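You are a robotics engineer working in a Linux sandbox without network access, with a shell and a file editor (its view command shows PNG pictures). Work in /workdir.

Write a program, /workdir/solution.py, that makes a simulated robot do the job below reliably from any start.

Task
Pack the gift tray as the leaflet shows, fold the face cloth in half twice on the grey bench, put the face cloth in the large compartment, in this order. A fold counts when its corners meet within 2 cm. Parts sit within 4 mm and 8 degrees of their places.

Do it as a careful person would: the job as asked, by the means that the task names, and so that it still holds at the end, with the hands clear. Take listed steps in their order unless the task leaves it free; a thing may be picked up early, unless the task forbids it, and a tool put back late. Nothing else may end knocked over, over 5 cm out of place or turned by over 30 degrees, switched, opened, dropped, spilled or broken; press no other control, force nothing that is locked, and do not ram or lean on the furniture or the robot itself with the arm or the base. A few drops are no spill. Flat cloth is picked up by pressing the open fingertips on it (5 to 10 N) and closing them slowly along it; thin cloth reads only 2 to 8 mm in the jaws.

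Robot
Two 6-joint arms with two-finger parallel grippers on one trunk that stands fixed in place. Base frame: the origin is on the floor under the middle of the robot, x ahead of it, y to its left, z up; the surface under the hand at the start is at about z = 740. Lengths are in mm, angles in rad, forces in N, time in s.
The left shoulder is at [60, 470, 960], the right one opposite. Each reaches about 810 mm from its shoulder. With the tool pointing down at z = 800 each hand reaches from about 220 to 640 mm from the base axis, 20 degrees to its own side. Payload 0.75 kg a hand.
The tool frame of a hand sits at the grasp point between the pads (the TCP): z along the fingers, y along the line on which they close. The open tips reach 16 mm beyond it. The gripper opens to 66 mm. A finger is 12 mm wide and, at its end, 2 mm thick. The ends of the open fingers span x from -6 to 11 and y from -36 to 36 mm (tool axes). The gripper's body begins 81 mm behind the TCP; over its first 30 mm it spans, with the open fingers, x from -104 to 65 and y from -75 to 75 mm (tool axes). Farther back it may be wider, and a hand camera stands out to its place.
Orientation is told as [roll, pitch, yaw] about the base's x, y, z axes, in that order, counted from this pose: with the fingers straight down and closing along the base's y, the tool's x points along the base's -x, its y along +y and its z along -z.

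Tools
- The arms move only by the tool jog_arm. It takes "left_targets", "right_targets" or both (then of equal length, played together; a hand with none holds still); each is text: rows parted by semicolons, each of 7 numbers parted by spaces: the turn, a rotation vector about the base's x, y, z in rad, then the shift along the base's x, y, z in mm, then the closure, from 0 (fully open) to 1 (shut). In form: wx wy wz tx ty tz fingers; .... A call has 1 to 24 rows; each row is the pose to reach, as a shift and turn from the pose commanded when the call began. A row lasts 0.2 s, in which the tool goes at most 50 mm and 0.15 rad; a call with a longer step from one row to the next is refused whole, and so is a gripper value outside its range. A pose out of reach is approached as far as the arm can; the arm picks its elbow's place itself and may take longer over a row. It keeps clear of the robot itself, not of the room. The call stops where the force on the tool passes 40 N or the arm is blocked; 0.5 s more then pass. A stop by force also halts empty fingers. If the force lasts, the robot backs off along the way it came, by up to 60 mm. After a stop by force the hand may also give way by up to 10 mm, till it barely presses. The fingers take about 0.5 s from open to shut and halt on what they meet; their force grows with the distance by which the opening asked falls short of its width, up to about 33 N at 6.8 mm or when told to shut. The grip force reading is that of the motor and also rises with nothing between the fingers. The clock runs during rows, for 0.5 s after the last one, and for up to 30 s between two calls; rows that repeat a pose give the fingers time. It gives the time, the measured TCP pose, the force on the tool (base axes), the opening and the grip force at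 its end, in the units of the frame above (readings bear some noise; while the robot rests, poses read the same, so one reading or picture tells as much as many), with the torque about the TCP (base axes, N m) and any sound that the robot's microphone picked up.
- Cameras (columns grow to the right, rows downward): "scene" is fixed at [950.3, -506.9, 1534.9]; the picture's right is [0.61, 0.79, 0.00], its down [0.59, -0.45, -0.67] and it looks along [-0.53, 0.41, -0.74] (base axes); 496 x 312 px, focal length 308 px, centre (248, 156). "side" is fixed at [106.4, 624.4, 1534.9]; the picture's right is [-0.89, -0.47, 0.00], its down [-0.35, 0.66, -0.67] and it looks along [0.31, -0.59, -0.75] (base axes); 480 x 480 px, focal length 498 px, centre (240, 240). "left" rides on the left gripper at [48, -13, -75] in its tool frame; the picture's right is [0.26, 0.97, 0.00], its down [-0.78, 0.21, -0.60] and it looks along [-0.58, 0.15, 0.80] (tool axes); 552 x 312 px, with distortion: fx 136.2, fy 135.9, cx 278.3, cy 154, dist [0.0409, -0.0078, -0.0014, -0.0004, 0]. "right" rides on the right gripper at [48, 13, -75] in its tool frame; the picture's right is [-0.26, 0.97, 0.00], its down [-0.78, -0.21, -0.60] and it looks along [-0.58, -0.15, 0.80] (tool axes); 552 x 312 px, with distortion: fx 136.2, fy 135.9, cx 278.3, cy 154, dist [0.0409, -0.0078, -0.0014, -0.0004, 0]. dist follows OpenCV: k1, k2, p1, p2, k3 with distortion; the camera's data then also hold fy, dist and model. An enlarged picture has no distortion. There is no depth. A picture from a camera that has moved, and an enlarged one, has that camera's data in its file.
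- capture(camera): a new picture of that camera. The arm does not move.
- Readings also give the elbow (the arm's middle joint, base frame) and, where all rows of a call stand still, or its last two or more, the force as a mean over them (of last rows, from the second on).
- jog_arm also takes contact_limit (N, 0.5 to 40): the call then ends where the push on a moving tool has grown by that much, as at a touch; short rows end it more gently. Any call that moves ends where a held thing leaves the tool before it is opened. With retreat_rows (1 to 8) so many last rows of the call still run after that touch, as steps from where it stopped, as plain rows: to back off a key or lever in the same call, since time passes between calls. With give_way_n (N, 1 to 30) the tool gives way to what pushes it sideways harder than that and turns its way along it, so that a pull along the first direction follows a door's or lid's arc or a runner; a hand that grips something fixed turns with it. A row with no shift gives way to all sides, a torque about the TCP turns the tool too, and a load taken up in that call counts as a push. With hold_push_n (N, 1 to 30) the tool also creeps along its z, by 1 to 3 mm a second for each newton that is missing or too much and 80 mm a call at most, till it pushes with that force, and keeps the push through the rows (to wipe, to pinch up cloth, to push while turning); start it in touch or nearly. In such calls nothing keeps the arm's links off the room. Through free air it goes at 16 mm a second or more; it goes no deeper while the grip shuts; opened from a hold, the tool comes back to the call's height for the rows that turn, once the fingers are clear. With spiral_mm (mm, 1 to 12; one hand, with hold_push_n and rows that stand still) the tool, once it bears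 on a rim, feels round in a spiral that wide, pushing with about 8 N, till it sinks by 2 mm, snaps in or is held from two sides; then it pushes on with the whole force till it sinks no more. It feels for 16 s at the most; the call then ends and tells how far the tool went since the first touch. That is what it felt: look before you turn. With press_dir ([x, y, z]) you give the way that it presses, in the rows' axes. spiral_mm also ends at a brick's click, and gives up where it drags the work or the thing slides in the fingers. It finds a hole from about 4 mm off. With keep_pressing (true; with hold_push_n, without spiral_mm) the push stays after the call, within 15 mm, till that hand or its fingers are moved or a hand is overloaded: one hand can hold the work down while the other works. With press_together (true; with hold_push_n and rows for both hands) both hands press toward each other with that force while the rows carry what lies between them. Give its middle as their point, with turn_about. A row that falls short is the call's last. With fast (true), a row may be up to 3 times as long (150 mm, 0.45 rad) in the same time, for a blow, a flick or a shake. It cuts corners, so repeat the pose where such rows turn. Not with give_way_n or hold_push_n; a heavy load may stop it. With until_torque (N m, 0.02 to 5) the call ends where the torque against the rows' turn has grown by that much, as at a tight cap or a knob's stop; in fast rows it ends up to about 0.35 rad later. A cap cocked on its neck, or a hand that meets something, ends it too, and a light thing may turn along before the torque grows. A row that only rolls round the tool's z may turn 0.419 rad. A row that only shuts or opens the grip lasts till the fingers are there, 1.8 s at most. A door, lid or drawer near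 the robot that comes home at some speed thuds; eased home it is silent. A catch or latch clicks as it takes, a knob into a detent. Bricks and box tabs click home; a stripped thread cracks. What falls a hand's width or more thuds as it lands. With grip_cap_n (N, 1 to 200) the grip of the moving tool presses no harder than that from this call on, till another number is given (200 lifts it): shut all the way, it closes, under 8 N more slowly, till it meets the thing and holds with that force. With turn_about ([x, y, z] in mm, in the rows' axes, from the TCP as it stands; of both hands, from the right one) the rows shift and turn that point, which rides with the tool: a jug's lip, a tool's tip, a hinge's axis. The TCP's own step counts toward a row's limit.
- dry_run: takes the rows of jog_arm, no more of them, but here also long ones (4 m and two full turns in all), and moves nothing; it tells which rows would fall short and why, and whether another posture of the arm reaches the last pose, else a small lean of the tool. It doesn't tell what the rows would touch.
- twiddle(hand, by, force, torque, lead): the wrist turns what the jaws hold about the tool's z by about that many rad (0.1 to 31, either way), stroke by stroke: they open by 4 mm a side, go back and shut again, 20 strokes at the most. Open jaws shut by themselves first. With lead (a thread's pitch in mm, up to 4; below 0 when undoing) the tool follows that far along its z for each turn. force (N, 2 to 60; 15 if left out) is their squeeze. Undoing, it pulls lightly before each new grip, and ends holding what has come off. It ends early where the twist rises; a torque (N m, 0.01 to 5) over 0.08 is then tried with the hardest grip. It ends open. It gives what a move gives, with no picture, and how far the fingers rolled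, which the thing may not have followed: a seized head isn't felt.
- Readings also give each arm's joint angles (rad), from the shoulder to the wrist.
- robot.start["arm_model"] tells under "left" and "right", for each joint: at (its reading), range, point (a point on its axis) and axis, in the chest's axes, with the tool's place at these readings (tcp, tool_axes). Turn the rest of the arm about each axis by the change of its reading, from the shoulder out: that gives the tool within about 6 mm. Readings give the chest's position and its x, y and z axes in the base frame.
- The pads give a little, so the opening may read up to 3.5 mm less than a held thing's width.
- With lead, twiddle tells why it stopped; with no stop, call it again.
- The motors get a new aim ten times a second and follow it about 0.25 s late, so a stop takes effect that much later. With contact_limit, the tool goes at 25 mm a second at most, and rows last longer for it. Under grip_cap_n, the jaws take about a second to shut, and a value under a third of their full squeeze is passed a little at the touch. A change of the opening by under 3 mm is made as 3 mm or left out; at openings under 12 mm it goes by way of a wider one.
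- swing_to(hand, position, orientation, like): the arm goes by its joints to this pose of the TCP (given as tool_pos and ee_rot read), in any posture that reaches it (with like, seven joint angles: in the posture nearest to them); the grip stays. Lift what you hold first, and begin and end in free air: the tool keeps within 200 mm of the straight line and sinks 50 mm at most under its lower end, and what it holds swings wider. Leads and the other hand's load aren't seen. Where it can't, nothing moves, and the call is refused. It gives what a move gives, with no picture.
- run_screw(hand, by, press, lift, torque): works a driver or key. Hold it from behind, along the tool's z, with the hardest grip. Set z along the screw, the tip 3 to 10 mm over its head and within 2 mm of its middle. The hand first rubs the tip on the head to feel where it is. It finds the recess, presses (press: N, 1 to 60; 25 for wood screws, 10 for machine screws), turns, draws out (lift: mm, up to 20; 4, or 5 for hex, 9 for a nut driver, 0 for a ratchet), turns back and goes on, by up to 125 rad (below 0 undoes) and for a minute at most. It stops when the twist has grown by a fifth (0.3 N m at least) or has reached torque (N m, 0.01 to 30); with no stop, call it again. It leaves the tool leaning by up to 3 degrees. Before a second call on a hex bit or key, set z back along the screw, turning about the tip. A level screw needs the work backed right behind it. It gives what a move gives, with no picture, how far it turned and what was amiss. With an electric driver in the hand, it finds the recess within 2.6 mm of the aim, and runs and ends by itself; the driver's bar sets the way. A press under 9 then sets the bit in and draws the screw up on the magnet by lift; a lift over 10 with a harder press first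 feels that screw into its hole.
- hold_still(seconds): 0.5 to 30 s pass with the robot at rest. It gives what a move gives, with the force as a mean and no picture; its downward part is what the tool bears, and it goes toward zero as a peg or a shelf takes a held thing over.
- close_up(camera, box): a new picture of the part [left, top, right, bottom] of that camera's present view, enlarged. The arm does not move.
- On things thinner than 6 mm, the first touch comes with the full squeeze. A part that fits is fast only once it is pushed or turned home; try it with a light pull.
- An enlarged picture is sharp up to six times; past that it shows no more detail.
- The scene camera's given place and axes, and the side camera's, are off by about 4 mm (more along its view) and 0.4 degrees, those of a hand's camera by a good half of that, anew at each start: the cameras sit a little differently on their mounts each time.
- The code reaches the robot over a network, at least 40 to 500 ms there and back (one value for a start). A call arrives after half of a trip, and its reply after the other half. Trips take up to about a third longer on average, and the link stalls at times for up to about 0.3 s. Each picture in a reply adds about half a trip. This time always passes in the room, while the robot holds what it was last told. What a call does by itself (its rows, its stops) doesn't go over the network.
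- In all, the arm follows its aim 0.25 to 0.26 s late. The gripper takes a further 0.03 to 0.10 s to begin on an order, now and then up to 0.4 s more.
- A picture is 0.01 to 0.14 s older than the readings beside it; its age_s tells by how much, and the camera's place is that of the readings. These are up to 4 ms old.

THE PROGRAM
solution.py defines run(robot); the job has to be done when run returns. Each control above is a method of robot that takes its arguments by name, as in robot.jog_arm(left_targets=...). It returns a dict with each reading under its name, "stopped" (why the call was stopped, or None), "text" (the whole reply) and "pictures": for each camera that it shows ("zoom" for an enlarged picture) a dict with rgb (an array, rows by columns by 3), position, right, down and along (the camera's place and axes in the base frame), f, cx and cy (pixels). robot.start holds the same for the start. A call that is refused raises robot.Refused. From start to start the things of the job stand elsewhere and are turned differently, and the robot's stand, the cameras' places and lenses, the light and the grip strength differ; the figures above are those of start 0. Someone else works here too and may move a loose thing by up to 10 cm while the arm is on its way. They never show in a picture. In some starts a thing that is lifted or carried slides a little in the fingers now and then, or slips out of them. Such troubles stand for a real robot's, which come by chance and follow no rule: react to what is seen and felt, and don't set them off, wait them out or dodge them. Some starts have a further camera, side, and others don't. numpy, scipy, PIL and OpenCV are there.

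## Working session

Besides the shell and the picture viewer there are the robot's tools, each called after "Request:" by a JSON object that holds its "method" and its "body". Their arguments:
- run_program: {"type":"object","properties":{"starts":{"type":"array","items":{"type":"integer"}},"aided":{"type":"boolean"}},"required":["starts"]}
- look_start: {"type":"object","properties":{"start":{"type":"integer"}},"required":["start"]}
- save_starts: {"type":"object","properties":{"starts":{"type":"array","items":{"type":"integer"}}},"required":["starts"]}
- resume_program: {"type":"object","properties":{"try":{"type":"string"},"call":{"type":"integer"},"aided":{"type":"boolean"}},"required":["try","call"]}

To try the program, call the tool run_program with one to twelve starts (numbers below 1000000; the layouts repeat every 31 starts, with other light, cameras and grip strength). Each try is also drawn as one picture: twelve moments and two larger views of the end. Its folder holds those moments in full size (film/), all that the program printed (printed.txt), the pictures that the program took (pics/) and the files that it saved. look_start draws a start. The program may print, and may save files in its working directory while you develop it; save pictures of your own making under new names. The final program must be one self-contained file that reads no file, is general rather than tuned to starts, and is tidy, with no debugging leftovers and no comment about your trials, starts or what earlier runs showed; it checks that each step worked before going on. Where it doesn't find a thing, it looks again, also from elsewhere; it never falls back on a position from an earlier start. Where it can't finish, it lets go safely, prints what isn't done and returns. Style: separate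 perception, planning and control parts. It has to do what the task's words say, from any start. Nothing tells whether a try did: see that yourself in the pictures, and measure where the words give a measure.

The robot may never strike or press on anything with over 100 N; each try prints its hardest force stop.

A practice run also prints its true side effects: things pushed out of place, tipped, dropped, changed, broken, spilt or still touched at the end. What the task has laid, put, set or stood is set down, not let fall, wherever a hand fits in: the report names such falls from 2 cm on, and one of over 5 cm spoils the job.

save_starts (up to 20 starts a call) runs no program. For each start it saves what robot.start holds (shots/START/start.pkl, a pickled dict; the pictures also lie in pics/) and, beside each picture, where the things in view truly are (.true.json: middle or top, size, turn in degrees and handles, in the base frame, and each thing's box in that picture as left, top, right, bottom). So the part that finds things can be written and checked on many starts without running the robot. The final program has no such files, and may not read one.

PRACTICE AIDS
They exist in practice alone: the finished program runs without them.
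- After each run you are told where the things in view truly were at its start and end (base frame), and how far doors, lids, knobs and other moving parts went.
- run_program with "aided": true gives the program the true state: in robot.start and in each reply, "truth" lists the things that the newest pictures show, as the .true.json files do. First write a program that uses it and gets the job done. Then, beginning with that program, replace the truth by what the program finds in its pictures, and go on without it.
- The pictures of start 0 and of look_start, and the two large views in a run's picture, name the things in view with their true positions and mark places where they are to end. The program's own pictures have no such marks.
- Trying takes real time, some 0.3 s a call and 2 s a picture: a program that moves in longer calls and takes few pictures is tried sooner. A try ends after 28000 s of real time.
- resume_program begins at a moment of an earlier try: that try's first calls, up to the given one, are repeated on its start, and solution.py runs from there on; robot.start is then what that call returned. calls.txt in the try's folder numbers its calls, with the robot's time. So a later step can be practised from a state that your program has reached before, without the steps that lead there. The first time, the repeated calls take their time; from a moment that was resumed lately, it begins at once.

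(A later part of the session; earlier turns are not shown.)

```bash
cd /workdir; cat src/d_planning.py src/e_control.py
```

```text
# ======================================================================== planning

WORK_AREA = (np.array([235.0, -640.0]), np.array([700.0, 640.0]))
REACH = 588.0
CARRY_HEIGHT = 40.0
TRAVEL_Z = BENCH + 125
GRIP_HEIGHT = {DISH: 8.5, RACK: 13.0, SOAP: 7.0, LIGHT: 10.0}
RELEASE_HEIGHT = {DISH: 2.0, RACK: 5.0, SOAP: 1.5, LIGHT: 1.5}
SEAT_DEPTH = {DISH: 7.5, RACK: 15.0, SOAP: 0.0, LIGHT: 7.5}
GRIPPER_BODY = block((-104, 65), (-75, 75), (-111, -81))
RESTING = {"left": make_pose((300, 250), 1020, 0.0, (0.15, 0)), "right": make_pose((300, -290), 1020, 0.0, (0.15, 0))}


def lookouts(hand):
    """Poses from which a hand's camera sees its side of the bench."""
    rest = RESTING[hand]
    side = np.sign(rest[1])
    return [rest, rest + [0, 0, 20, 0, 0.4, 0], make_pose((330, 470 * side), 1040, 0.0, (0.35, 0)),
            make_pose((340, 110 * side), 1000, 0.0, (0.4, -0.2 * side))]


def turned_near(pose, arm):
    """The pose with its yaw counted so that the wrist need not wind round."""
    bearing = arm.bearing(pose)
    return np.r_[pose[:3], bearing + wrap(pose[3] - bearing), pose[4:]]


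def viewpoint(arm, place, distance, yaw=None):
    """The most upright pose in which a hand's camera has a place on the bench in clear view."""
    bearing = arm.bearing(place)
    for lean in np.arange(0, 1.0, 0.04):
        pose = drawn_back(make_pose(place, BENCH, bearing if yaw is None else yaw, lean * heading(bearing)), distance)
        pose[:3] -= (36 - 0.1 * distance) * tool_frame(pose)[:3, 0]
        if arm.stretch(pose) <= REACH:
            break
    return turned_near(pose, arm)


def strain(arm, pose, far):
    """How awkward a pose near the bench is. The gripper should stay short of x = far, where the leaflet leans."""
    body = apply(tool_frame(pose), GRIPPER_BODY)
    winding = abs(wrap(pose[3] - arm.bearing(pose)))
    if arm.stretch(pose) > REACH or body[:, 2].min() < BENCH + 35 or winding > 2.7:
        return np.inf
    return norm(pose[4:]) + 0.1 * winding + max(0.0, (body[:, 0] - 0.5 * (body[:, 2] - BENCH)).max() - far) / 40


def best_pose(arm, place, z, yaws, far, present, sideways=(0.0,)):
    """The least awkward pose at a place that has one of the yaws and leans about its closing line, and its strain.

    Of two that are about as good, it is the one nearer to the present pose.
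    """
    choices = []
    for yaw, lean, side in itertools.product(yaws, np.arange(-0.9, 0.91, 0.05), sideways):
        pose = turned_near(make_pose(place, z, yaw, lean * heading(yaw) + side * heading(yaw + np.pi / 2)), arm)
        choices.append((strain(arm, pose, far) + 4 * abs(side), pose))
    cost, pose = min(choices, key=lambda choice: choice[0] + 0.03 * abs(choice[1][3] - present[3]))
    return pose, cost


def grasp_pose(arm, shape, place, far, present):
    """Where the fingers take a part across its width, and the pose's strain."""
    yaws = np.arange(12) * np.pi / 6 if shape is LIGHT else yaw_of(place) + np.array([0, np.pi])
    return best_pose(arm, place[:2, 3], place[2, 3] + GRIP_HEIGHT[shape], yaws, far, present, (0, -0.1, 0.1, -0.2, 0.2))


def finger_room(pose, width, gap, obstacles):
    """How far the nearest obstacle point is from the space in which the fingers close from gap to width."""
    x, y, z = apply(inverse(tool_frame(pose)), obstacles).T
    rise = FINGERTIPS[2] - z
    return np.max([-rise, abs(x - FINGERTIPS[0]) - 5 - 0.27 * rise, width / 2 - 2 - abs(y),
                   abs(y) - gap / 2 - 2.2 - 0.47 * rise], axis=0).min()


def cramped_grasp(arm, shape, place, gap, obstacles):
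    """Where the fingers take a part that lies, maybe tilted, among obstacles, and the pose's strain."""
    lean = -unit(place[:2, 2]) * min(tilt_of(place), 0.5)
    yaws = np.arange(12) * np.pi / 6 if shape is LIGHT else yaw_of(place) + np.array([0, np.pi])
    shifts = [0] if shape is LIGHT else shape.size[0] * np.array([0, -0.22, 0.22])
    choices = []
    for yaw, shift, height in itertools.product(yaws, shifts, (GRIP_HEIGHT[shape], shape.size[2] - 5.5)):
        spot = apply(place, np.array([shift, 0, height]))
        pose = turned_near(make_pose(spot, spot[2], yaw, lean), arm)
        room = finger_room(pose, shape.size[1], gap, obstacles)
        choices.append((strain(arm, pose, np.inf) + max(0.0, 3 - room) / 3 + abs(shift) / 60 + height / 50, pose))
    cost, pose = min(choices, key=lambda choice: choice[0])
    return pose, cost


def placing_pose(arm, held, goal, yaws):
    """The pose that brings a held part to its goal, turned by that one of the yaws which suits the arm best."""
    poses = [pose_of(goal @ level_frame(0, 0, 0, yaw) @ inverse(held), arm.bearing(goal[:2, 3])) for yaw in yaws]
    return min(poses, key=lambda pose: abs(pose[3] - arm.bearing(pose)) + max(0.0, arm.stretch(pose) - REACH) / 5)


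def relay_goal(giver, taker, shape, held, clutter, front):
    """A free place on the bench at which one arm can set a held part down and the other can take it."""
    choices = []
    for x, y, yaw in itertools.product(front + np.arange(0, 200, 12), np.arange(-168, 169, 14), np.radians([90, 110, 70, 130, 50])):
        reach = norm(np.array([x, y]) - taker.shoulder[:2])
        if reach > REACH + 70:
            continue
        goal = level_frame(x, y, BENCH, yaw)
        local = abs(apply(inverse(goal), clutter)[:, :2]) - shape.size[:2] / 2 - [0, 14]
        room = min(norm(np.maximum(local, 0)).min(initial=35), 35)
        pose = placing_pose(giver, held, goal, (0, np.pi))
        if room > 3 and giver.stretch(pose) <= REACH:
            edge = max(0.0, front + 22 + abs(heading(yaw)[0]) * shape.size[0] / 2 - x)
            choices.append((max(0.0, reach - REACH + 8) / 30 + (35 - room) ** 2 / 250 + edge / 40
                            + 0.3 * abs(yaw - np.pi / 2) + reach / 2000, goal))
    if not choices:
        raise Trouble("no free place between the arms")
    return min(choices, key=lambda choice: choice[0])[1]


def carry_path(start, end, lift, tall, radius, front):
    """Poses from above start to above end that keep low, going round tall things where that is not far.

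    lift is the fingertips' height over the held part's foot; tall holds points on the tops of tall things.
    """
    def sampled(via):
        corners = np.array([start[:2], via, end[:2]])
        lengths = np.r_[0, np.cumsum(norm(np.diff(corners, axis=0)) + 1e-6)]
        along = np.linspace(0, lengths[-1], int(lengths[-1] / 28) + 2)
        places = np.array([np.interp(along, lengths, column) for column in corners.T]).T
        gaps = norm(places[:, None] - tall[:, :2]) - radius
        return places, (tall[:, 2] + 12 - 2 * np.maximum(gaps, 0)).max(axis=1, initial=BENCH + CARRY_HEIGHT)

    middle = (start[:2] + end[:2]) / 2
    vias = [np.maximum(middle + [dx, dy], [front + 10, -np.inf]) for dx in range(-150, 91, 30) for dy in (-50, 0, 50)]
    places, heights = min((sampled(via) for via in [middle, *vias]), key=lambda route: (
        norm(np.diff(route[0], axis=0)).sum() + 3 * (route[1] - BENCH - CARRY_HEIGHT).sum()))
    shares = np.linspace(0, 1, len(places))[:, None]
    return list(np.c_[places, heights + lift, start[3:] + shares * (end[3:] - start[3:])])


# ========================================================================= control

class Hand:
    """One arm's readings, and what is known of its commands."""

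    FRICTION = np.array([4.0, 14.0, 7.5, 5.0, 6.0, 4.0]) / 1000
    SAG = np.array([0.0, 0.0, -22.0, 0.0, 11.0, 0.0]) / 1000
    WIDEST = 66.0

    def __init__(self, name, world, start):
        self.name, self.world, self.arm = name, world, world.arms[name]
        self.lead, self.pressing = np.zeros(6), None
        self.read(start)
        self.gap = self.opening if self.opening < self.WIDEST - 1 else self.WIDEST

    def read(self, reply):
        self.world.arm_moved(self.name, np.array(reply[self.name + "_joint angles"])[Arm.JOINTS])
        self.opening = self.world.openings[self.name] = reply[self.name + "_opening"]
        self.push = reply[self.name + "_wrist_force"][2]

    @property
    def tool(self):
        return self.world.tool(self.name)

    @property
    def pose(self):
        tool = self.tool
        return pose_of(tool, self.arm.bearing(tool[:3, 3]))

    def command(self):
        """The frame that the motors are thought to aim at."""
        if self.pressing is not None:
            return self.pressing
        return self.arm.tool_at(self.world.joints[self.name] + self.SAG + self.lead)

    def commands_for(self, poses):
        """Frames to command so that the tool passes these poses in spite of the joints' friction."""
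        offsets = self.world.joint_offsets(self.name)
        joints = resting = self.world.joints[self.name]
        for pose in poses:
            joints = self.arm.joints_for(tool_frame(pose), joints + offsets) - offsets
            moving = abs(joints - resting) > 0.0012
            self.lead = np.where(moving, np.sign(joints - resting) * self.FRICTION, self.lead)
            resting = np.where(moving, joints, resting)
            yield self.arm.tool_at(resting + self.SAG + self.lead)


class Motion:
    """Moves the hands along paths of poses."""

    def __init__(self, robot, world):
        self.robot = robot
        self.hands = {name: Hand(name, world, robot.start) for name in HANDS}

    def call(self, tool, **arguments):
        reply = getattr(self.robot, tool)(**arguments)
        for hand in self.hands.values():
            hand.read(reply)
        return reply

    def follow(self, paths, step=36.0, gaps=None, press=False, **options):
        """Takes each hand through its poses, in step with the other. Tells why it stopped, if it did.

        With press, the last pose lies beyond something on which the hand is to bear.
        """
        corners = {hand: np.array([hand.pose, *path]) for hand, path in paths.items()}
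        legs = np.max([np.maximum(norm(np.diff(c[:, :3], axis=0)), 290 * norm(np.diff(c[:, 3:], axis=0)))
                       for c in corners.values()], axis=0)
        times = np.concatenate([k + np.linspace(0, 1, max(1, int(np.ceil(leg / step))) + 1)[1:]
                                for k, leg in enumerate(legs)])
        plans = {}
        for hand, poses in corners.items():
            dense = np.array([np.interp(times, np.arange(len(poses)), column) for column in poses.T]).T
            frames = [hand.command(), *hand.commands_for(dense)]
            gap = (gaps or {}).get(hand, hand.gap)
            plans[hand] = list(zip(frames, np.linspace(hand.gap, gap, len(frames))))
            hand.pressing = frames[-1] if press else None
        return self.play(self.refined(plans), options)

    @staticmethod
    def refined(plans):
        """The plans with rows put in where a step would be too long."""
        result = {hand: plan[:1] for hand, plan in plans.items()}
        for k in range(1, len(next(iter(plans.values())))):
            steps = {hand: row_between(plan[k - 1][0], plan[k][0]) for hand, plan in plans.items()}
            count = int(max(max(norm(s[:3]) / 0.145, norm(s[3:]) / 48) for s in steps.values())) + 1
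            for hand, step in steps.items():
                before = plans[hand][k - 1][0]
                result[hand] += [(frame(before[:3, 3] + step[3:] * share, turn(step[:3] * share) @ before[:3, :3]),
                                  plans[hand][k][1]) for share in np.arange(1, count + 1) / count]
        return result

    def play(self, plans, options):
        rows = len(next(iter(plans.values()))) - 1
        for part in np.array_split(np.arange(1, rows + 1), (rows + 23) // 24):
            targets = {}
            for hand, plan in plans.items():
                targets[hand.name + "_targets"] = ";".join(
                    " ".join("%.4f" % value for value in
                             [*row_between(plan[part[0] - 1][0], plan[k][0]), 1 - plan[k][1] / Hand.WIDEST])
                    for k in part)
                hand.gap = plan[part[-1]][1]
            reply = self.call("jog_arm", **targets, **options)
            stopped = reply["stopped"] or ("out of reach" if "out of reach" in reply["text"] else None)
            if stopped:
                for hand in plans:
                    hand.lead, hand.pressing = np.zeros(6), None
                return stopped
        return None

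    def settle(self, targets, within=1.5, tries=2):
        """Corrects a move's sideways miss; a small one with the wrist alone, which sticks least."""
        for _ in range(tries):
            paths = {}
            for hand, pose in targets.items():
                miss = pose - hand.pose
                if max(norm(miss[:2]), 80 * abs(miss[3])) > within:
                    paths[hand] = [swung(hand.pose, pose) if norm(miss[:2]) < 7 else pose]
            if not paths or self.follow(paths):
                return

    def sink(self, hand, depth, within=1.5, down=-UP, **options):
        """Lowers the hand by a depth. Tells why it stopped, if it did."""
        start, way = hand.pose, np.r_[down, 0, 0, 0]
        stopped = self.follow({hand: [start + depth * way]}, step=7, **options)
        short = depth - (hand.pose - start) @ way
        if not stopped and short > within:
            stopped = self.follow({hand: [start + (depth - 0.35 * short) * way]}, **options)
        return stopped

    def set_jaws(self, gaps, rows=1, **options):
        """Brings the jaws to these gaps while the arms stand still."""
        for count in (rows, 1, 1):
            plans = {hand: [(np.eye(4), value) for value in np.linspace(hand.gap, gap, count + 1)]
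                     for hand, gap in gaps.items()}
            if self.play(plans, options) != "out of reach":
                return

    def wait(self, seconds):
        self.call("hold_still", seconds=seconds)


def row_between(first, second):
    return np.r_[turn_vector(second[:3, :3] @ first[:3, :3].T), second[:3, 3] - first[:3, 3]]
```

```bash
cd /workdir; cat src/f_packing.py src/z_main.py
```

```text
# ========================================================================= the job

class Cell:
    """The robot with its picture of the world, and the skills that both parts of the job use."""

    def __init__(self, robot):
        self.world = World(robot.start)
        self.eyes = Eyes(robot, self.world)
        self.motion = Motion(robot, self.world)
        self.left, self.right = (self.motion.hands[name] for name in HANDS)
        self.tray = Thing(TRAY)

    @property
    def front(self):
        """The least x at which the bench is known to bear."""
        return self.world.outline_points(self.tray)[:, 0].min() - 10

    @property
    def far(self):
        return self.world.outline_points(self.tray)[:, 0].max()

    @property
    def beside(self):
        """The y from which on the bench is clear of the tray."""
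        return self.world.outline_points(self.tray)[:, 1].max()

    def go(self, hand, path, **options):
        stopped = self.motion.follow({hand: path}, **options)
        if stopped and "left the tool" not in stopped:
            self.motion.follow({hand: [raised(hand.pose, 40)]})
        return not stopped

    def travel(self, hand, pose, gap=None):
        """Takes an empty hand to a pose, high enough to pass over everything."""
        here = hand.pose
        path = [pose]
        if norm(pose[:2] - here[:2]) > 60 or abs(pose[3] - here[3]) > 0.5:
            path = [raised(end, max(0.0, TRAVEL_Z - end[2])) for end in (here, pose)] + path
        return self.go(hand, path, gaps={hand: hand.gap if gap is None else gap})

    def rest(self, *hands):
        for hand in hands:
            if norm(hand.pose[:3] - RESTING[hand.name][:3]) > 30 or norm(hand.pose[3:] - RESTING[hand.name][3:]) > 0.15:
                self.travel(hand, RESTING[hand.name])

    def calibrate_cameras(self):
        """Finds how each hand's camera sits on its mount from where the fingertips show."""
        for hand in (self.left, self.right):
            tips = apply(hand.tool, np.vstack(finger_pieces(hand.opening)))
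            self.world.update(self.eyes.look(hand.name, tips), [Thing(FINGERS)], 4.5)

    def search(self, things, others=()):
        """Finds the things on the bench, looking from more places until all are clearly seen."""
        found = {thing.shape: [] for thing in things}
        taken = [self.world.place_of(other)[:2, 3] for other in others if other.base is not None]
        hands = (self.right, self.left) if TRAY in found else (self.left, self.right)
        stations = [(hand, lookouts(hand.name)[k]) for ks in ((0, 1), (2, 3)) for hand in hands for k in ks]
        for number, (hand, pose) in enumerate([*stations[:4], (None, None), *stations[4:]]):
            if hand:
                self.rest(self.left if hand is self.right else self.right)
                self.travel(hand, pose, Hand.WIDEST)
            view = self.eyes.look(hand.name if hand else "scene")
            for shape, best in found.items():
                for sighting in sightings(view, self.world.camera(view), shape, *WORK_AREA):
                    if shape is TRAY or not (self.in_tray(sighting[1]) or any(norm(sighting[1] - p) < 40 for p in taken)):
                        best.append(sighting)
            chosen = choose_sightings(things, found)
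            if number % 2 and all(thing in chosen and chosen[thing][0] > CLEAR_SCORE[thing.shape] for thing in things):
                break
        for thing, (_, place, yaw) in chosen.items():
            self.world.lay(thing, place, yaw, 30)
        missing = [thing.shape.name for thing in things if thing not in chosen]
        if missing:
            raise Trouble("not found: " + ", ".join(missing))

    def in_tray(self, place, margin=10):
        local = apply(inverse(self.world.place_of(self.tray)), np.array([*place, BENCH]))
        return bool((abs(local[:2]) < TRAY.size[:2] / 2 + margin).all())

    def resight(self, hand, thing, radius, others=()):
        """Finds a thing anew near where it was, from where the hand is."""
        place = self.world.place_of(thing)[:3, 3]
        view = self.eyes.look(hand.name, place + ring(radius + thing.shape.size[0] / 2, 0))
        rivals = [self.world.place_of(other)[:2, 3] for other in [*others, *self.tray.contents]
                  if other.shape.colours == thing.shape.colours]
        found = sightings(view, self.world.camera(view), thing.shape, place[:2] - radius, place[:2] + radius)
        for score, spot, yaw in sorted(found, key=lambda s: norm(s[1] - place[:2]) / 400 - s[0]):
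            if any(norm(spot - rival) < 30 for rival in rivals):
                continue
            if (thing is self.tray or not self.in_tray(spot)) and self.world.update_at(view, thing, spot, yaw):
                return True
            if (thing is not self.tray and self.in_tray(spot, thing.shape.size[0] / 2) and self.in_tray(place[:2], 120)
                    and self.world.update_at(view, thing, spot, yaw, level=False)):
                return True
        return False

    def set_down(self, hand):
        """Lowers what a hand holds till it bears on something, and lets go."""
        self.motion.follow({hand: [raised(hand.pose, BENCH + 4 - hand.pose[2])]}, step=10, contact_limit=6)
        self.motion.set_jaws({hand: Hand.WIDEST}, rows=4)
        self.go(hand, [raised(hand.pose, 60)], step=20)

    def withdraw(self):
        """Sets down whatever the hands still hold, and takes them clear."""
        for hand in (self.right, self.left):
            if hand.gap == 0 and hand.opening > 1.2:
                self.set_down(hand)
            self.rest(hand)

    def look_at_tray(self, x=-40, z=210, yaw=0.0):
        """Measures the tray's place anew from above it. Tells whether it was seen."""
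        tray = self.world.place_of(self.tray)
        place = apply(tray, np.array([x, 0, 0]))
        self.travel(self.right, turned_near(make_pose(place, BENCH + z, yaw_of(tray) + yaw), self.right.arm), Hand.WIDEST)
        return self.resight(self.right, self.tray, 110)

    def survey_tray(self):
        """Finds the tray, and learns the right arm's errors from two views of it."""
        for _ in range(3):
            self.search([self.tray])
            if self.look_at_tray() and self.look_at_tray(-60, 130, np.pi / 2):
                return
        raise Trouble("the tray was not found")


CLEAR_SCORE = {TRAY: 0.6, DISH: 0.6, RACK: 0.8, SOAP: 0.72, LIGHT: 0.86}


def choose_sightings(things, found):
    """Gives each thing its best sighting, no two at one place."""
    chosen = {}
    ranked = sorted(((shape, sighting) for shape, group in found.items() for sighting in group),
                    key=lambda entry: CLEAR_SCORE[entry[0]] - entry[1][0])
    for shape, sighting in ranked:
        waiting = [thing for thing in things if thing.shape is shape and thing not in chosen]
        if waiting and all(norm(sighting[1] - other[1]) > 45 for other in chosen.values()):
            chosen[waiting[0]] = sighting
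    return chosen


class Packer:
    """Puts the five parts in the tray."""

    def __init__(self, cell):
        self.cell, self.world, self.eyes, self.motion = cell, cell.world, cell.eyes, cell.motion
        self.parts = [Thing(shape) for shape in (DISH, RACK, SOAP, LIGHT, LIGHT)]
        self.packed = cell.tray.contents
        self.clutter = self.tall = np.zeros((0, 3))

    def goal(self, part):
        """Where the leaflet has the part. Stacked parts share out the play of the one beneath them."""
        index = self.parts.index(part)
        y, z = ((0, TRAY_FLOOR), (0, 7.0), (0, 30.0), (-WELLS_Y, TRAY_FLOOR), (WELLS_Y, TRAY_FLOOR))[index]
        place = np.array([WELLS_X, y])
        if part.shape in (RACK, SOAP):
            place = (place + self.packed[self.parts[index - 1]][:2, 3]) / 2
        return self.world.place_of(self.cell.tray) @ level_frame(*place, z, np.pi / 2)

    def others(self, part):
        return [other for other in self.parts if other is not part and other not in self.packed]

    def run(self):
        """Packs the parts that are not in their places, until a look over the tray shows them all there."""
        for _ in range(3):
            waiting = [part for part in self.parts if part not in self.packed]
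            if waiting:
                self.cell.search(waiting)
            for part in waiting:
                if not any(self.pack(part) for _ in range(7)):
                    raise Trouble("the %s is not in its place" % part.shape.name)
            if self.review():
                return
        raise Trouble("the parts do not stay in their places")

    def review(self):
        """Looks whether the parts that show from above are still in their places."""
        self.cell.rest(self.cell.left)
        self.cell.look_at_tray(-75, 130, 0.0)
        for part in self.parts[2:]:
            del self.packed[part]
            if not (self.inspect(part) and self.in_place(part, 4.5)):
                print("REVIEW FAILED", part.shape.name)  #D
                self.recover(self.cell.right, part)
                self.cell.look_at_tray(-75, 130, 0.0)
        return len(self.packed) == len(self.parts)

    def pack(self, part):
        """One attempt to bring the part from where it is to its place."""
        cell = self.cell
        if not self.holds(cell.right, part):
            if not cell.in_tray(self.world.place_of(part)[:2, 3]):
                self.map_bench(part)
            costs = {hand: self.grasp(hand, part)[1] for hand in (cell.left, cell.right)}
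            if costs[cell.right] > max(0.45, costs[cell.left]):
                cell.rest(cell.right)
                if not (self.take(cell.left, part) and self.relay(part)):
                    return self.recover(cell.left, part)
            cell.rest(cell.left)
            if not self.take(cell.right, part):
                return self.recover(cell.right, part)
        if not self.insert(part):
            return not self.holds(cell.right, part) and self.recover(cell.right, part)
        return self.in_place(part) if self.inspect(part) else self.recover(cell.right, part)

    def recover(self, hand, part):
        """Looks for a part that is not where it was thought to be. Tells whether it happens to sit in its place."""
        print("LOST", part.shape.name, hand.pose, hand.opening)  #D
        cell, last = self.cell, self.world.place_of(part)
        if self.holds(hand, part):
            cell.set_down(hand)
        self.world.lay(part, last[:2, 3], yaw_of(last), 30)
        self.motion.set_jaws({hand: Hand.WIDEST})
        cell.go(hand, [raised(hand.pose, 40)])
        for turned in (0, np.pi / 2):
            cell.travel(hand, viewpoint(hand.arm, last[:2, 3], 180, hand.arm.bearing(last[:2, 3]) + turned))
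            if cell.resight(hand, part, 130, self.others(part)):
                near = norm(self.world.place_of(part)[:2, 3] - self.goal(part)[:2, 3]) < 8
                return near and hand is cell.right and self.inspect(part) and self.in_place(part)
        cell.search([part], self.others(part))
        return False

    def cramped(self, part):
        place = self.world.place_of(part)
        return self.cell.in_tray(place[:2, 3]) or tilt_of(place) > 0.08

    def grasp(self, hand, part):
        """The pose in which the hand takes the part, its strain and the gap to come with."""
        shape, place = part.shape, self.world.place_of(part)
        gap = min(shape.size[1] + (10 if self.cramped(part) else 18), Hand.WIDEST)
        if not self.cramped(part):
            return *grasp_pose(hand.arm, shape, place, self.cell.far, hand.pose), gap
        rims = [apply(spot, rim(*other.shape.size)) for other, spot in self.packed.items()]
        obstacles = apply(self.world.place_of(self.cell.tray), np.vstack([TRAY_WALLS, *rims]))
        return *cramped_grasp(hand.arm, shape, place, gap, obstacles), gap

    def map_bench(self, part):
        """Notes what lies between the arms, and what is too tall to carry things over."""
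        self.cell.rest(self.cell.left, self.cell.right)
        views = [self.eyes.look(name) for name in HANDS]
        plan = Plan((WORK_AREA[0][0], -330), (640, 330), 6.0)
        cloth = plan.places[covered_bench(self.world, views, plan, ["purple"])]
        clutter = plan.places[covered_bench(self.world, views, plan, ["purple", "pink", "teal", "brown"])]
        own = self.world.place_of(part)[:2, 3]
        clutter = np.vstack([clutter[norm(clutter - own) > norm(part.shape.size[:2]) / 2 + 8], cloth])
        self.clutter = np.c_[clutter, np.full(len(clutter), BENCH)]
        self.tall = np.c_[cloth, np.full(len(cloth), BENCH + 58)][::3]

    def line_up(self, hand, target, measure, within):
        """Brings the hand to a pose that each new picture tells more exactly, coming from above."""
        for attempt in range(7):
            pose = target()
            miss = pose - hand.pose
            print("  line", miss)  #D
            far_off = norm(miss[:2]) > 6.5 or not -5 < miss[2] < 3.5 or norm(miss[4:]) > 0.06
            if attempt and not far_off and max(norm(miss[:2]), 80 * abs(miss[3])) < within * (1 + attempt / 5):
                break
            if norm(miss[:2]) > 45:
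                self.cell.travel(hand, raised(pose, 45))
            if far_off and not self.cell.go(hand, [raised(pose, 16), pose], step=12):
                return False
            self.motion.settle({hand: pose}, within * 0.8)
            if not measure():
                return False
        return True

    def take(self, hand, part):
        """Grips the part, having looked at it from high and from close above."""
        shape, world, cell = part.shape, self.world, self.cell
        clearance = shape.size[2] - GRIP_HEIGHT[shape] + 14

        def grasp(above=0.0):
            pose, cost, _ = self.grasp(hand, part)
            if np.isinf(cost):
                raise Trouble("the %s is out of reach" % shape.name)
            return pose + np.r_[above * world.place_of(part)[:3, 2], 0, 0, 0]

        def measure():
            view = self.eyes.look(hand.name, world.outline_points(part))
            return world.update(view, [part], 6) or cell.resight(hand, part, 60, self.others(part))

        cell.travel(hand, drawn_back(grasp(), 115), Hand.WIDEST)
        if not ((self.cramped(part) and measure()) or cell.resight(hand, part, 110, self.others(part))):
            return False
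        if not self.line_up(hand, lambda: grasp(clearance), measure, 1.6):
            return False
        pose, down = grasp(), -world.place_of(part)[:3, 2]
        self.motion.set_jaws({hand: self.grasp(hand, part)[2]})
        if self.motion.sink(hand, (pose - hand.pose)[:3] @ down, 2.5, down):
            return False
        print("  down", hand.name, shape.name, pose - hand.pose)  #D
        self.motion.settle({hand: pose}, 2.0, 1)
        self.motion.set_jaws({hand: 0.0})
        print("  shut", pose - hand.pose, hand.opening)  #D
        self.note_held(hand, part)
        return self.holds(hand, part)

    def holds(self, hand, part):
        return part.holder == hand.name and abs(hand.opening - part.shape.size[1] + 1.5) < 5

    def note_held(self, hand, part):
        """Counts the part's place from the tool, whose jaws have centred it."""
        held = inverse(hand.tool) @ self.world.place_of(part)
        across = np.array([0.0, 1.0, 0.0])
        upright = unit(held[:3, 2] * [1, 0, 1])
        held = frame(held[:3, 3] * [1, 0, 1], np.array([np.cross(across, upright), across, upright]).T)
        self.world.put(part, held, [3.0, 0.8, 3.0, 0.02, 0.06, 0.015], hand.name)

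    def let_go(self, hand, part):
        place = self.world.place_of(part)
        self.motion.set_jaws({hand: min(part.shape.size[1] + 14, Hand.WIDEST)}, rows=3)
        self.world.lay(part, place[:2, 3], yaw_of(place), 3.0)
        self.cell.go(hand, [raised(hand.pose, 30), drawn_back(raised(hand.pose, 30), 40)], step=20)

    def held(self, hand, part):
        return inverse(hand.tool) @ self.world.place_of(part)

    def check_hold(self, hand, part, over_tray=False):
        """Measures how the part sits in the fingers, and where the hand is over the tray."""
        if not self.holds(hand, part):
            return False
        world, tray = self.world, self.cell.tray
        points = world.outline_points(part)
        if over_tray:
            points = np.vstack([points, points.mean(axis=0) + ring(85, -10)])
        view = self.eyes.look(hand.name, points)
        for doubt in (1.0, 5.0, 12.0):
            world.put(part, self.held(hand, part), [1.5 * doubt, 0.6, 1.2 * doubt, 0.015, 0.025 * doubt, 0.012], hand.name)
            if world.update(view, [part], 4 + doubt):
                break
        else:
            print("  hold not seen")  #D
            world.put(part, self.held(hand, part), [1.5, 0.6, 1.2, 0.015, 0.025, 0.012], hand.name)
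        if over_tray and not world.update(view, [part, tray], 6, least=0.35):
            print("  tray not seen")  #D
            here = hand.pose
            self.cell.go(hand, [raised(here, 45)], step=15)
            found = self.cell.resight(hand, tray, 120)
            print("  resight", found)  #D
        return self.holds(hand, part)

    def carry(self, hand, part, end):
        """Lifts the part and carries it low to above the end pose."""
        start = hand.pose
        lift = start[2] - self.world.place_of(part)[2, 3]
        tray = self.world.place_of(self.cell.tray)
        stack = [apply(tray @ place, other.shape.body) for other, place in self.packed.items() if other.shape is SOAP]
        path = carry_path(start, end, lift, np.vstack([self.tall, *stack]), part.shape.size[0] / 2 + 12, self.cell.front)
        return self.cell.go(hand, path, step=30)

    def relay(self, part):
        """Sets the part that the left hand holds down where the right hand can take it."""
        cell, hand = self.cell, self.cell.left
        if not (cell.go(hand, [raised(hand.pose, 20)], step=10) and self.check_hold(hand, part)):
            return False
        goal = relay_goal(hand.arm, cell.right.arm, part.shape, self.held(hand, part), self.clutter, cell.front)
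        if not (self.carry(hand, part, placing_pose(hand.arm, self.held(hand, part), goal, (0, np.pi)))
                and self.check_hold(hand, part)):
            return False
        pose = placing_pose(hand.arm, self.held(hand, part), goal, (0, np.pi))
        if not cell.go(hand, [raised(pose, 14)], step=12) or self.motion.sink(hand, hand.pose[2] - pose[2], 3.5):
            return False
        print("relay", goal[:3, 3], pose - hand.pose)  #D
        self.let_go(hand, part)
        return cell.resight(hand, part, 40, self.others(part))

    def insert(self, part):
        """Lowers the part that the right hand holds into its place."""
        cell, hand = self.cell, self.cell.right
        depth = SEAT_DEPTH[part.shape]

        def target(above=0.0):
            return raised(placing_pose(hand.arm, self.held(hand, part), self.goal(part), (0, np.pi)), above)

        def measure():
            return self.check_hold(hand, part, over_tray=True)

        if not (cell.go(hand, [raised(hand.pose, 20)], step=10) and self.check_hold(hand, part)
                and self.carry(hand, part, target()) and measure()):
            return False
        for attempt in range(3):
            if not self.line_up(hand, lambda: target(depth + 6), measure, 0.8):
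                return False
            pose = target(RELEASE_HEIGHT[part.shape])
            self.motion.sink(hand, hand.pose[2] - pose[2], 2.5)
            self.world.jostled(cell.tray)
            print("  in", pose - hand.pose)  #D
            if hand.pose[2] - pose[2] < 3.0:
                break
            if attempt == 2:
                self.motion.set_jaws({hand: 0.0}, rows=4, hold_push_n=8, spiral_mm=5)
                print("  spiral", pose - hand.pose)  #D
            elif not (cell.go(hand, [target(depth + 20)], step=12) and measure()):
                return False
        self.motion.settle({hand: pose}, 1.2, 1)
        print("  end", pose - hand.pose)  #D
        self.let_go(hand, part)
        return True

    def inspect(self, part):
        """Measures a part that should be in its place. Tells whether it is seen there or thereabouts."""
        view = self.eyes.look("right", self.goal(part)[:3, 3] + ring(90, 0))
        for doubt in (1.0, 3.0):
            self.world.put(part, self.goal(part), doubt * np.array([3, 3, 2, 0.04, 0.04, 0.06]),
                           sunk=SEAT_DEPTH[part.shape])
            if self.world.update(view, [part, self.cell.tray], 4 * doubt, least=0.35):
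                return True
        return False

    def in_place(self, part, within=3.0):
        """Whether the part sits level in its place; if so, it counts as packed."""
        place = self.world.place_of(part)
        off = inverse(self.goal(part)) @ place
        highest = apply(off, part.shape.body * [1, 1, 0])[:, 2].max()
        print("seated", off[:3, 3], np.degrees(turn_vector(off[:3, :3])), highest)  #D
        if norm(off[:2, 3]) > within or highest > (4.5 if part.shape is DISH else 6.0):
            return False
        if part.shape is not LIGHT and abs(yaw_of(off)) > 0.1:
            return False
        self.packed[part] = inverse(self.world.place_of(self.cell.tray)) @ place
        return True


def run(robot):
    cell = Cell(robot)
    packer, folder = Packer(cell), Folder(cell)
    steps = [("finding the tray", cell.survey_tray), ("packing the tray", packer.run),
             ("folding the face cloth and laying it in the large compartment", folder.run),
             ("checking the packed parts", packer.run)]
    try:
        cell.calibrate_cameras()
        while steps:
            steps[0][1]()
            steps.pop(0)
    except (Trouble, robot.Refused) as trouble:
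        print("Not done: %s (%s)." % ("; ".join(name for name, _ in steps), trouble))
    cell.withdraw()
```

```bash
cd /workdir; cat exp/dbg.py exp/spy2.py exp/ck.py exp/g1.py
```

```text
# ---- experiment helpers
import sys, time, pickle
from PIL import Image
np.set_printoptions(precision=2, suppress=True, linewidth=200)
D = np.radians
LIMIT = [750, 1700]
class Spy:
    """wraps robot: logs calls, keeps truth"""
    def __init__(s, robot):
        s.r = robot; s.start = robot.start; s.Refused = robot.Refused; s.n = 0; s.truth = robot.start.get('truth'); s.log = []; s.t = robot.start.get('t', 0); s.t0 = time.time(); s.last = robot.start
    def __getattr__(s, name):
        def f(**k):
            if s.n > LIMIT[0] or time.time() - s.t0 > LIMIT[1]: raise RuntimeError('debug limit')
            r = getattr(s.r, name)(**k); s.n += 1
            if r.get('truth'): s.truth = r['truth']
            if 't' in r: s.t = r['t']
            if 'left_tool_pos' in r: s.last = r
            s.log.append((s.n, name, k, {a: b for a, b in r.items() if a != 'pictures'}))
            if r.get('stopped'): print('STOP', s.n, r['stopped'])
            for l in r.get('text','').split('\n'):
                if 'out of reach' in l or 'short' in l or 'sound' in l: print('NOTE', s.n, l[:200])
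            return r
        return f
    def thing(s, name, k=0): return [x for x in s.truth if x['name'] == name][k]
    def zoom(s, cam, P, radius, name):
        c = s.start['pictures'][cam]
        d = np.array(P) - c['position']; z = d @ c['along']
        u = c['cx'] + c['f'] * (d @ c['right']) / z; v = c['cy'] + c['f'] * (d @ c['down']) / z; r = c['f'] * radius / z
        H, W = c['rgb'].shape[:2]
        p = s.close_up(camera=cam, box=[float(x) for x in (max(0, u - r), max(0, v - r), min(W, u + r), min(H, v + r))])['pictures']['zoom']
        Image.fromarray(p['rgb']).save('z%03d_%s.png' % (s.n, name))
    def done(s):
        pickle.dump(s.log, open('log.pkl', 'wb')); print('real %.0f sim %.0f' % (time.time() - s.t0, s.t)); sys.stdout.flush()
class FakeWorld:
    def __init__(s, start, model):
        s.arms = {h: Arm(model[h], np.array([0, 0, 960.])) for h in HANDS}; s.joints = {}; s.openings = {}
    def joint_offsets(s, h): return np.zeros(6)
    def tool(s, h): return s.arms[h].tool_at(s.joints[h])
_look=Eyes.look
def _spy_look(self,camera,points=None,margin=12):
    v=_look(self,camera,points,margin); v.n=self.robot.n; v.truth=self.robot.truth; return v
Eyes.look=_spy_look
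def _draw(w,view,ths,mean,k=2):
    im=cv2.resize((255*(view.rgb/255).clip(0,1)**.7).astype(np.uint8),None,fx=k,fy=k,interpolation=cv2.INTER_CUBIC)
    for P,u,n,o,*_ in w.edges(view,ths,mean,.5):
        for a,b in zip(u,o): cv2.circle(im,(int((a[0]*k+k/2-.5)*8),int((a[1]*k+k/2-.5)*8)),9,(0,255,0) if abs(b)<1 else (255,255,0) if abs(b)<1.5 else (255,0,0),-1,cv2.LINE_AA,3)
    return im
_fit=World.fit; _cnt=[0]; FITS=[]
def _spy_fit(self,view,things,reaches,guess=None):
    m,S,q=_fit(self,view,things,reaches,guess); c=m-self.belief.mean; _cnt[0]+=1
    txt=''
    for t in things:
        if t.shape is FINGERS or not view.truth: continue
        own=t.base@nudge(self.part(t,m)); P=self.arms[t.holder].tool_at(self.joints[t.holder]+self.joint_offsets(t.holder,m))@own if t.holder else own
        cen=apply(P,np.array([0,0,t.shape.size[2]/2])); tr=[np.array(x['centre']) for x in view.truth if x['name']==t.shape.name]
        if tr: txt+=' err %s'%(cen-min(tr,key=lambda x:norm(x-cen))).round(1)
    print('   fit n%d %s %s q=%s surprise %.0f%s'%(view.n,view.camera,[t.shape.name[-5:] for t in things],np.round(q,2),c@np.linalg.solve(self.belief.spread,c),txt)); sys.stdout.flush()
    Image.fromarray(_draw(self,view,things,m)).save('f%03d_%03d.jpg'%(view.n,_cnt[0]),quality=88)
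    FITS.append((view.n,view.camera,view.focal,view.centre,[(t.shape.name,T,t.holder) for t,T in zip(things,self.to_camera(view,things,m))],self.edges(view,things,m,1),q))
    return m,S,q
World.fit=_spy_fit

# ---- checkpoints
def ck_dump(cell,stage):
    b=cell.motion.robot; w=cell.world; r=cell.motion.call('hold_still',seconds=0.5)
    names=[k for k in w.belief.blocks if not isinstance(k,Thing)]; idx=np.concatenate([w.belief.blocks[k] for k in names+[cell.tray]])
    s={k:v for k,v in b.start.items() if k not in('text','truth')}; s['pictures']={k:{a:(c.shape if a=='rgb' else c) for a,c in p.items()} for k,p in s['pictures'].items()}
    d=dict(t=r['t'],j=list(r['right_joint angles']),stage=stage,start=s,names=names,mean=w.belief.mean[idx],spread=w.belief.spread[np.ix_(idx,idx)],tray=cell.tray.base,
        contents=[(t.shape.name,p) for t,p in cell.tray.contents.items()],hands={n:(h.lead,h.gap,h.pressing) for n,h in cell.motion.hands.items()},n=b.n)
    pickle.dump(d,open('ck_%s.pkl'%stage,'wb')); print('CHECKPOINT',stage,'own call',b.n,'t',r['t']); sys.stdout.flush()
def ck_load(robot):
    import base64,zlib
    now=robot.start; all_=pickle.loads(zlib.decompress(base64.b64decode(CKS)))
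    d=min(all_,key=lambda d:abs(d['t']-now.get('t',0))+100*norm(np.array(d['j'])-now['right_joint angles']) if 't' in now else 0)
    b=Spy(robot); s=d['start']
    for p in s['pictures'].values(): p['rgb']=np.zeros(p['rgb'],np.uint8)
    b.start=s; cell=Cell(b); w=cell.world
    for h in cell.motion.hands.values(): h.read(now); h.lead,h.gap,h.pressing=d['hands'][h.name]
    w.belief=Belief()
    for k in d['names']+[cell.tray]: w.belief.fade(k,0,np.zeros(6))
    w.belief.mean,w.belief.spread=d['mean'],d['spread']; cell.tray.base=d['tray']
    shapes={x.name:x for x in(DISH,RACK,SOAP,LIGHT)}
    for n,p in d['contents']: cell.tray.contents[Thing(shapes[n])]=p
    print('RESUMED',d['run'],d['stage'],d['t'],now.get('t'))
    return b,cell,d['stage']
def _cor(s,tag=''):
    b=s.motion.robot; l=b.last; c=[x for x in b.truth or [] if x['name']=='face cloth']; txt=''
    if c:
        C=np.array(c[0]['own_corners']); txt='%s %s %s'%(C.astype(int).tolist(),c[0]['lies_open'],c[0]['top_z'])
        d=norm(C[:,None,:2]-C[:,:2])
        if d.max()<90: o=np.argsort(C[:,2]); txt='%s rel %s %s %s SPREAD %.0f'%(C[o[0]].astype(int).tolist(),(C[o[1:]]-C[o[0]]).astype(int).tolist(),c[0]['lies_open'],c[0]['top_z'],d.max())
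    print('%-8s n%d t%.0f'%(tag,b.n,b.t),txt,*['| %s %s o%.1f Fz%.0f'%(h.name[0],h.pose.round(1)[:3],h.opening,l[h.name+'_wrist_force'][2]) for h in s.hands[::-1] if h.pose[2]<1000 or h.opening<30]); sys.stdout.flush()
Folder.log=_cor
def shot(cell,name,P,r=170):
    b=cell.motion.robot; b.zoom('side' if 'side' in b.start['pictures'] else 'scene',P,r,name)
_outline=Folder.outline
def _spy_outline(s,hand,centre,radius,layers=1):
    keep=[]; look=s.eyes.look
    s.eyes.look=lambda *a,**k:(keep.append(look(*a,**k)),keep[-1])[1]
    try: o=_outline(s,hand,centre,radius,layers)
    finally: del s.eyes.look
    v=keep[0]; cam=s.world.camera(v); n=s.motion.robot.n
    pickle.dump((v.rgb.round().clip(0,255).astype(np.uint8),cam,v.focal,v.centre,v.truth),open('v%03d_%s.pkl'%(n,hand.name),'wb'))
    plan=Plan(centre-radius,centre+radius,radius/150); z=BENCH+LAYER*(layers+.5)/2
    im=np.nan_to_num(plan.drawn(v,cam,v.rgb,z)); im=np.ascontiguousarray((255*(im/255).clip(0,1)**.7).astype(np.uint8)[:300,:300])
    for p,cl in zip(o.points,o.clear): im[tuple(((p-plan.low)/plan.cell).round().astype(int)[::-1].clip(0,299))]=(255,255,0) if cl else (255,0,0)
    for c in [x for x in v.truth or [] if x['name']=='face cloth']:
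        for k,p in enumerate(c['own_corners']): cv2.circle(im,tuple(int(a) for a in (p[:2]-plan.low)/plan.cell),3,(255,0,0) if k>1 else (0,255,0),1)
    raw=cv2.resize((255*(v.rgb/255).clip(0,1)**.7).astype(np.uint8),(531,300))
    Image.fromarray(np.hstack([im.transpose(1,0,2)[::-1,::-1],raw])).save('o%03d_%s.jpg'%(n,hand.name),quality=90)
    return o
Folder.outline=_spy_outline
def staged(f):
    def run(robot):
        sys.stdout=open('out.txt','w')
        if robot.start.get('t',0)>1 or 'arm_model' not in robot.start: b,cell,stage=ck_load(robot)
        else: b=Spy(robot); cell=Cell(b); stage=None
        try: f(cell,stage)
        except Exception:
            import traceback; traceback.print_exc(file=sys.stdout)
        pickle.dump(FITS,open('fits.pkl','wb')); b.done()
    return run
@staged
def run(cell,stage):
    f=Folder(cell); L,R=cell.left,cell.right; p=Packer(cell)
    try:
        if stage is None:
            cell.calibrate_cameras(); cell.survey_tray(); p.run(); cell.rest(L,R); ck_dump(cell,'packed')
        if stage=='hem':
            if f.fold_once(): f.folds=1
            else: f.let_go()
        if stage in('once','twice'): f.folds=1+(stage=='twice'); f.centre=f.site-[68,-68*(f.folds-1)]
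        f.run(); shot(cell,'end',apply(cell.world.place_of(cell.tray),np.zeros(3)),190)
        if stage is None: p.run()
        print('ALL DONE')
    except Trouble as t: print('TROUBLE',t)
    cell.withdraw(); f.log('END')
_log=Folder.log
def _log2(s,tag):
    _log(s,tag)
    if tag=='HEM': ck_dump(s.cell,'hem')
    if tag in('STATE1','STATE2','FAILED','pair','hung'):
        c=[x for x in s.motion.robot.truth or [] if x['name']=='face cloth']
        shot(s.cell,tag,c[0]['centre'] if c else (*(s.site if s.centre is None else s.centre),760),260 if tag in('FAILED','hung') else 200)
Folder.log=_log2
def _after(name,stage):
    g=getattr(Folder,name)
    def h(s,*a):
        r=g(s,*a)
        if r: ck_dump(s.cell,stage)
        return r
    setattr(Folder,name,h)
_after('fold_once','once'); _after('fold_twice','twice')
```

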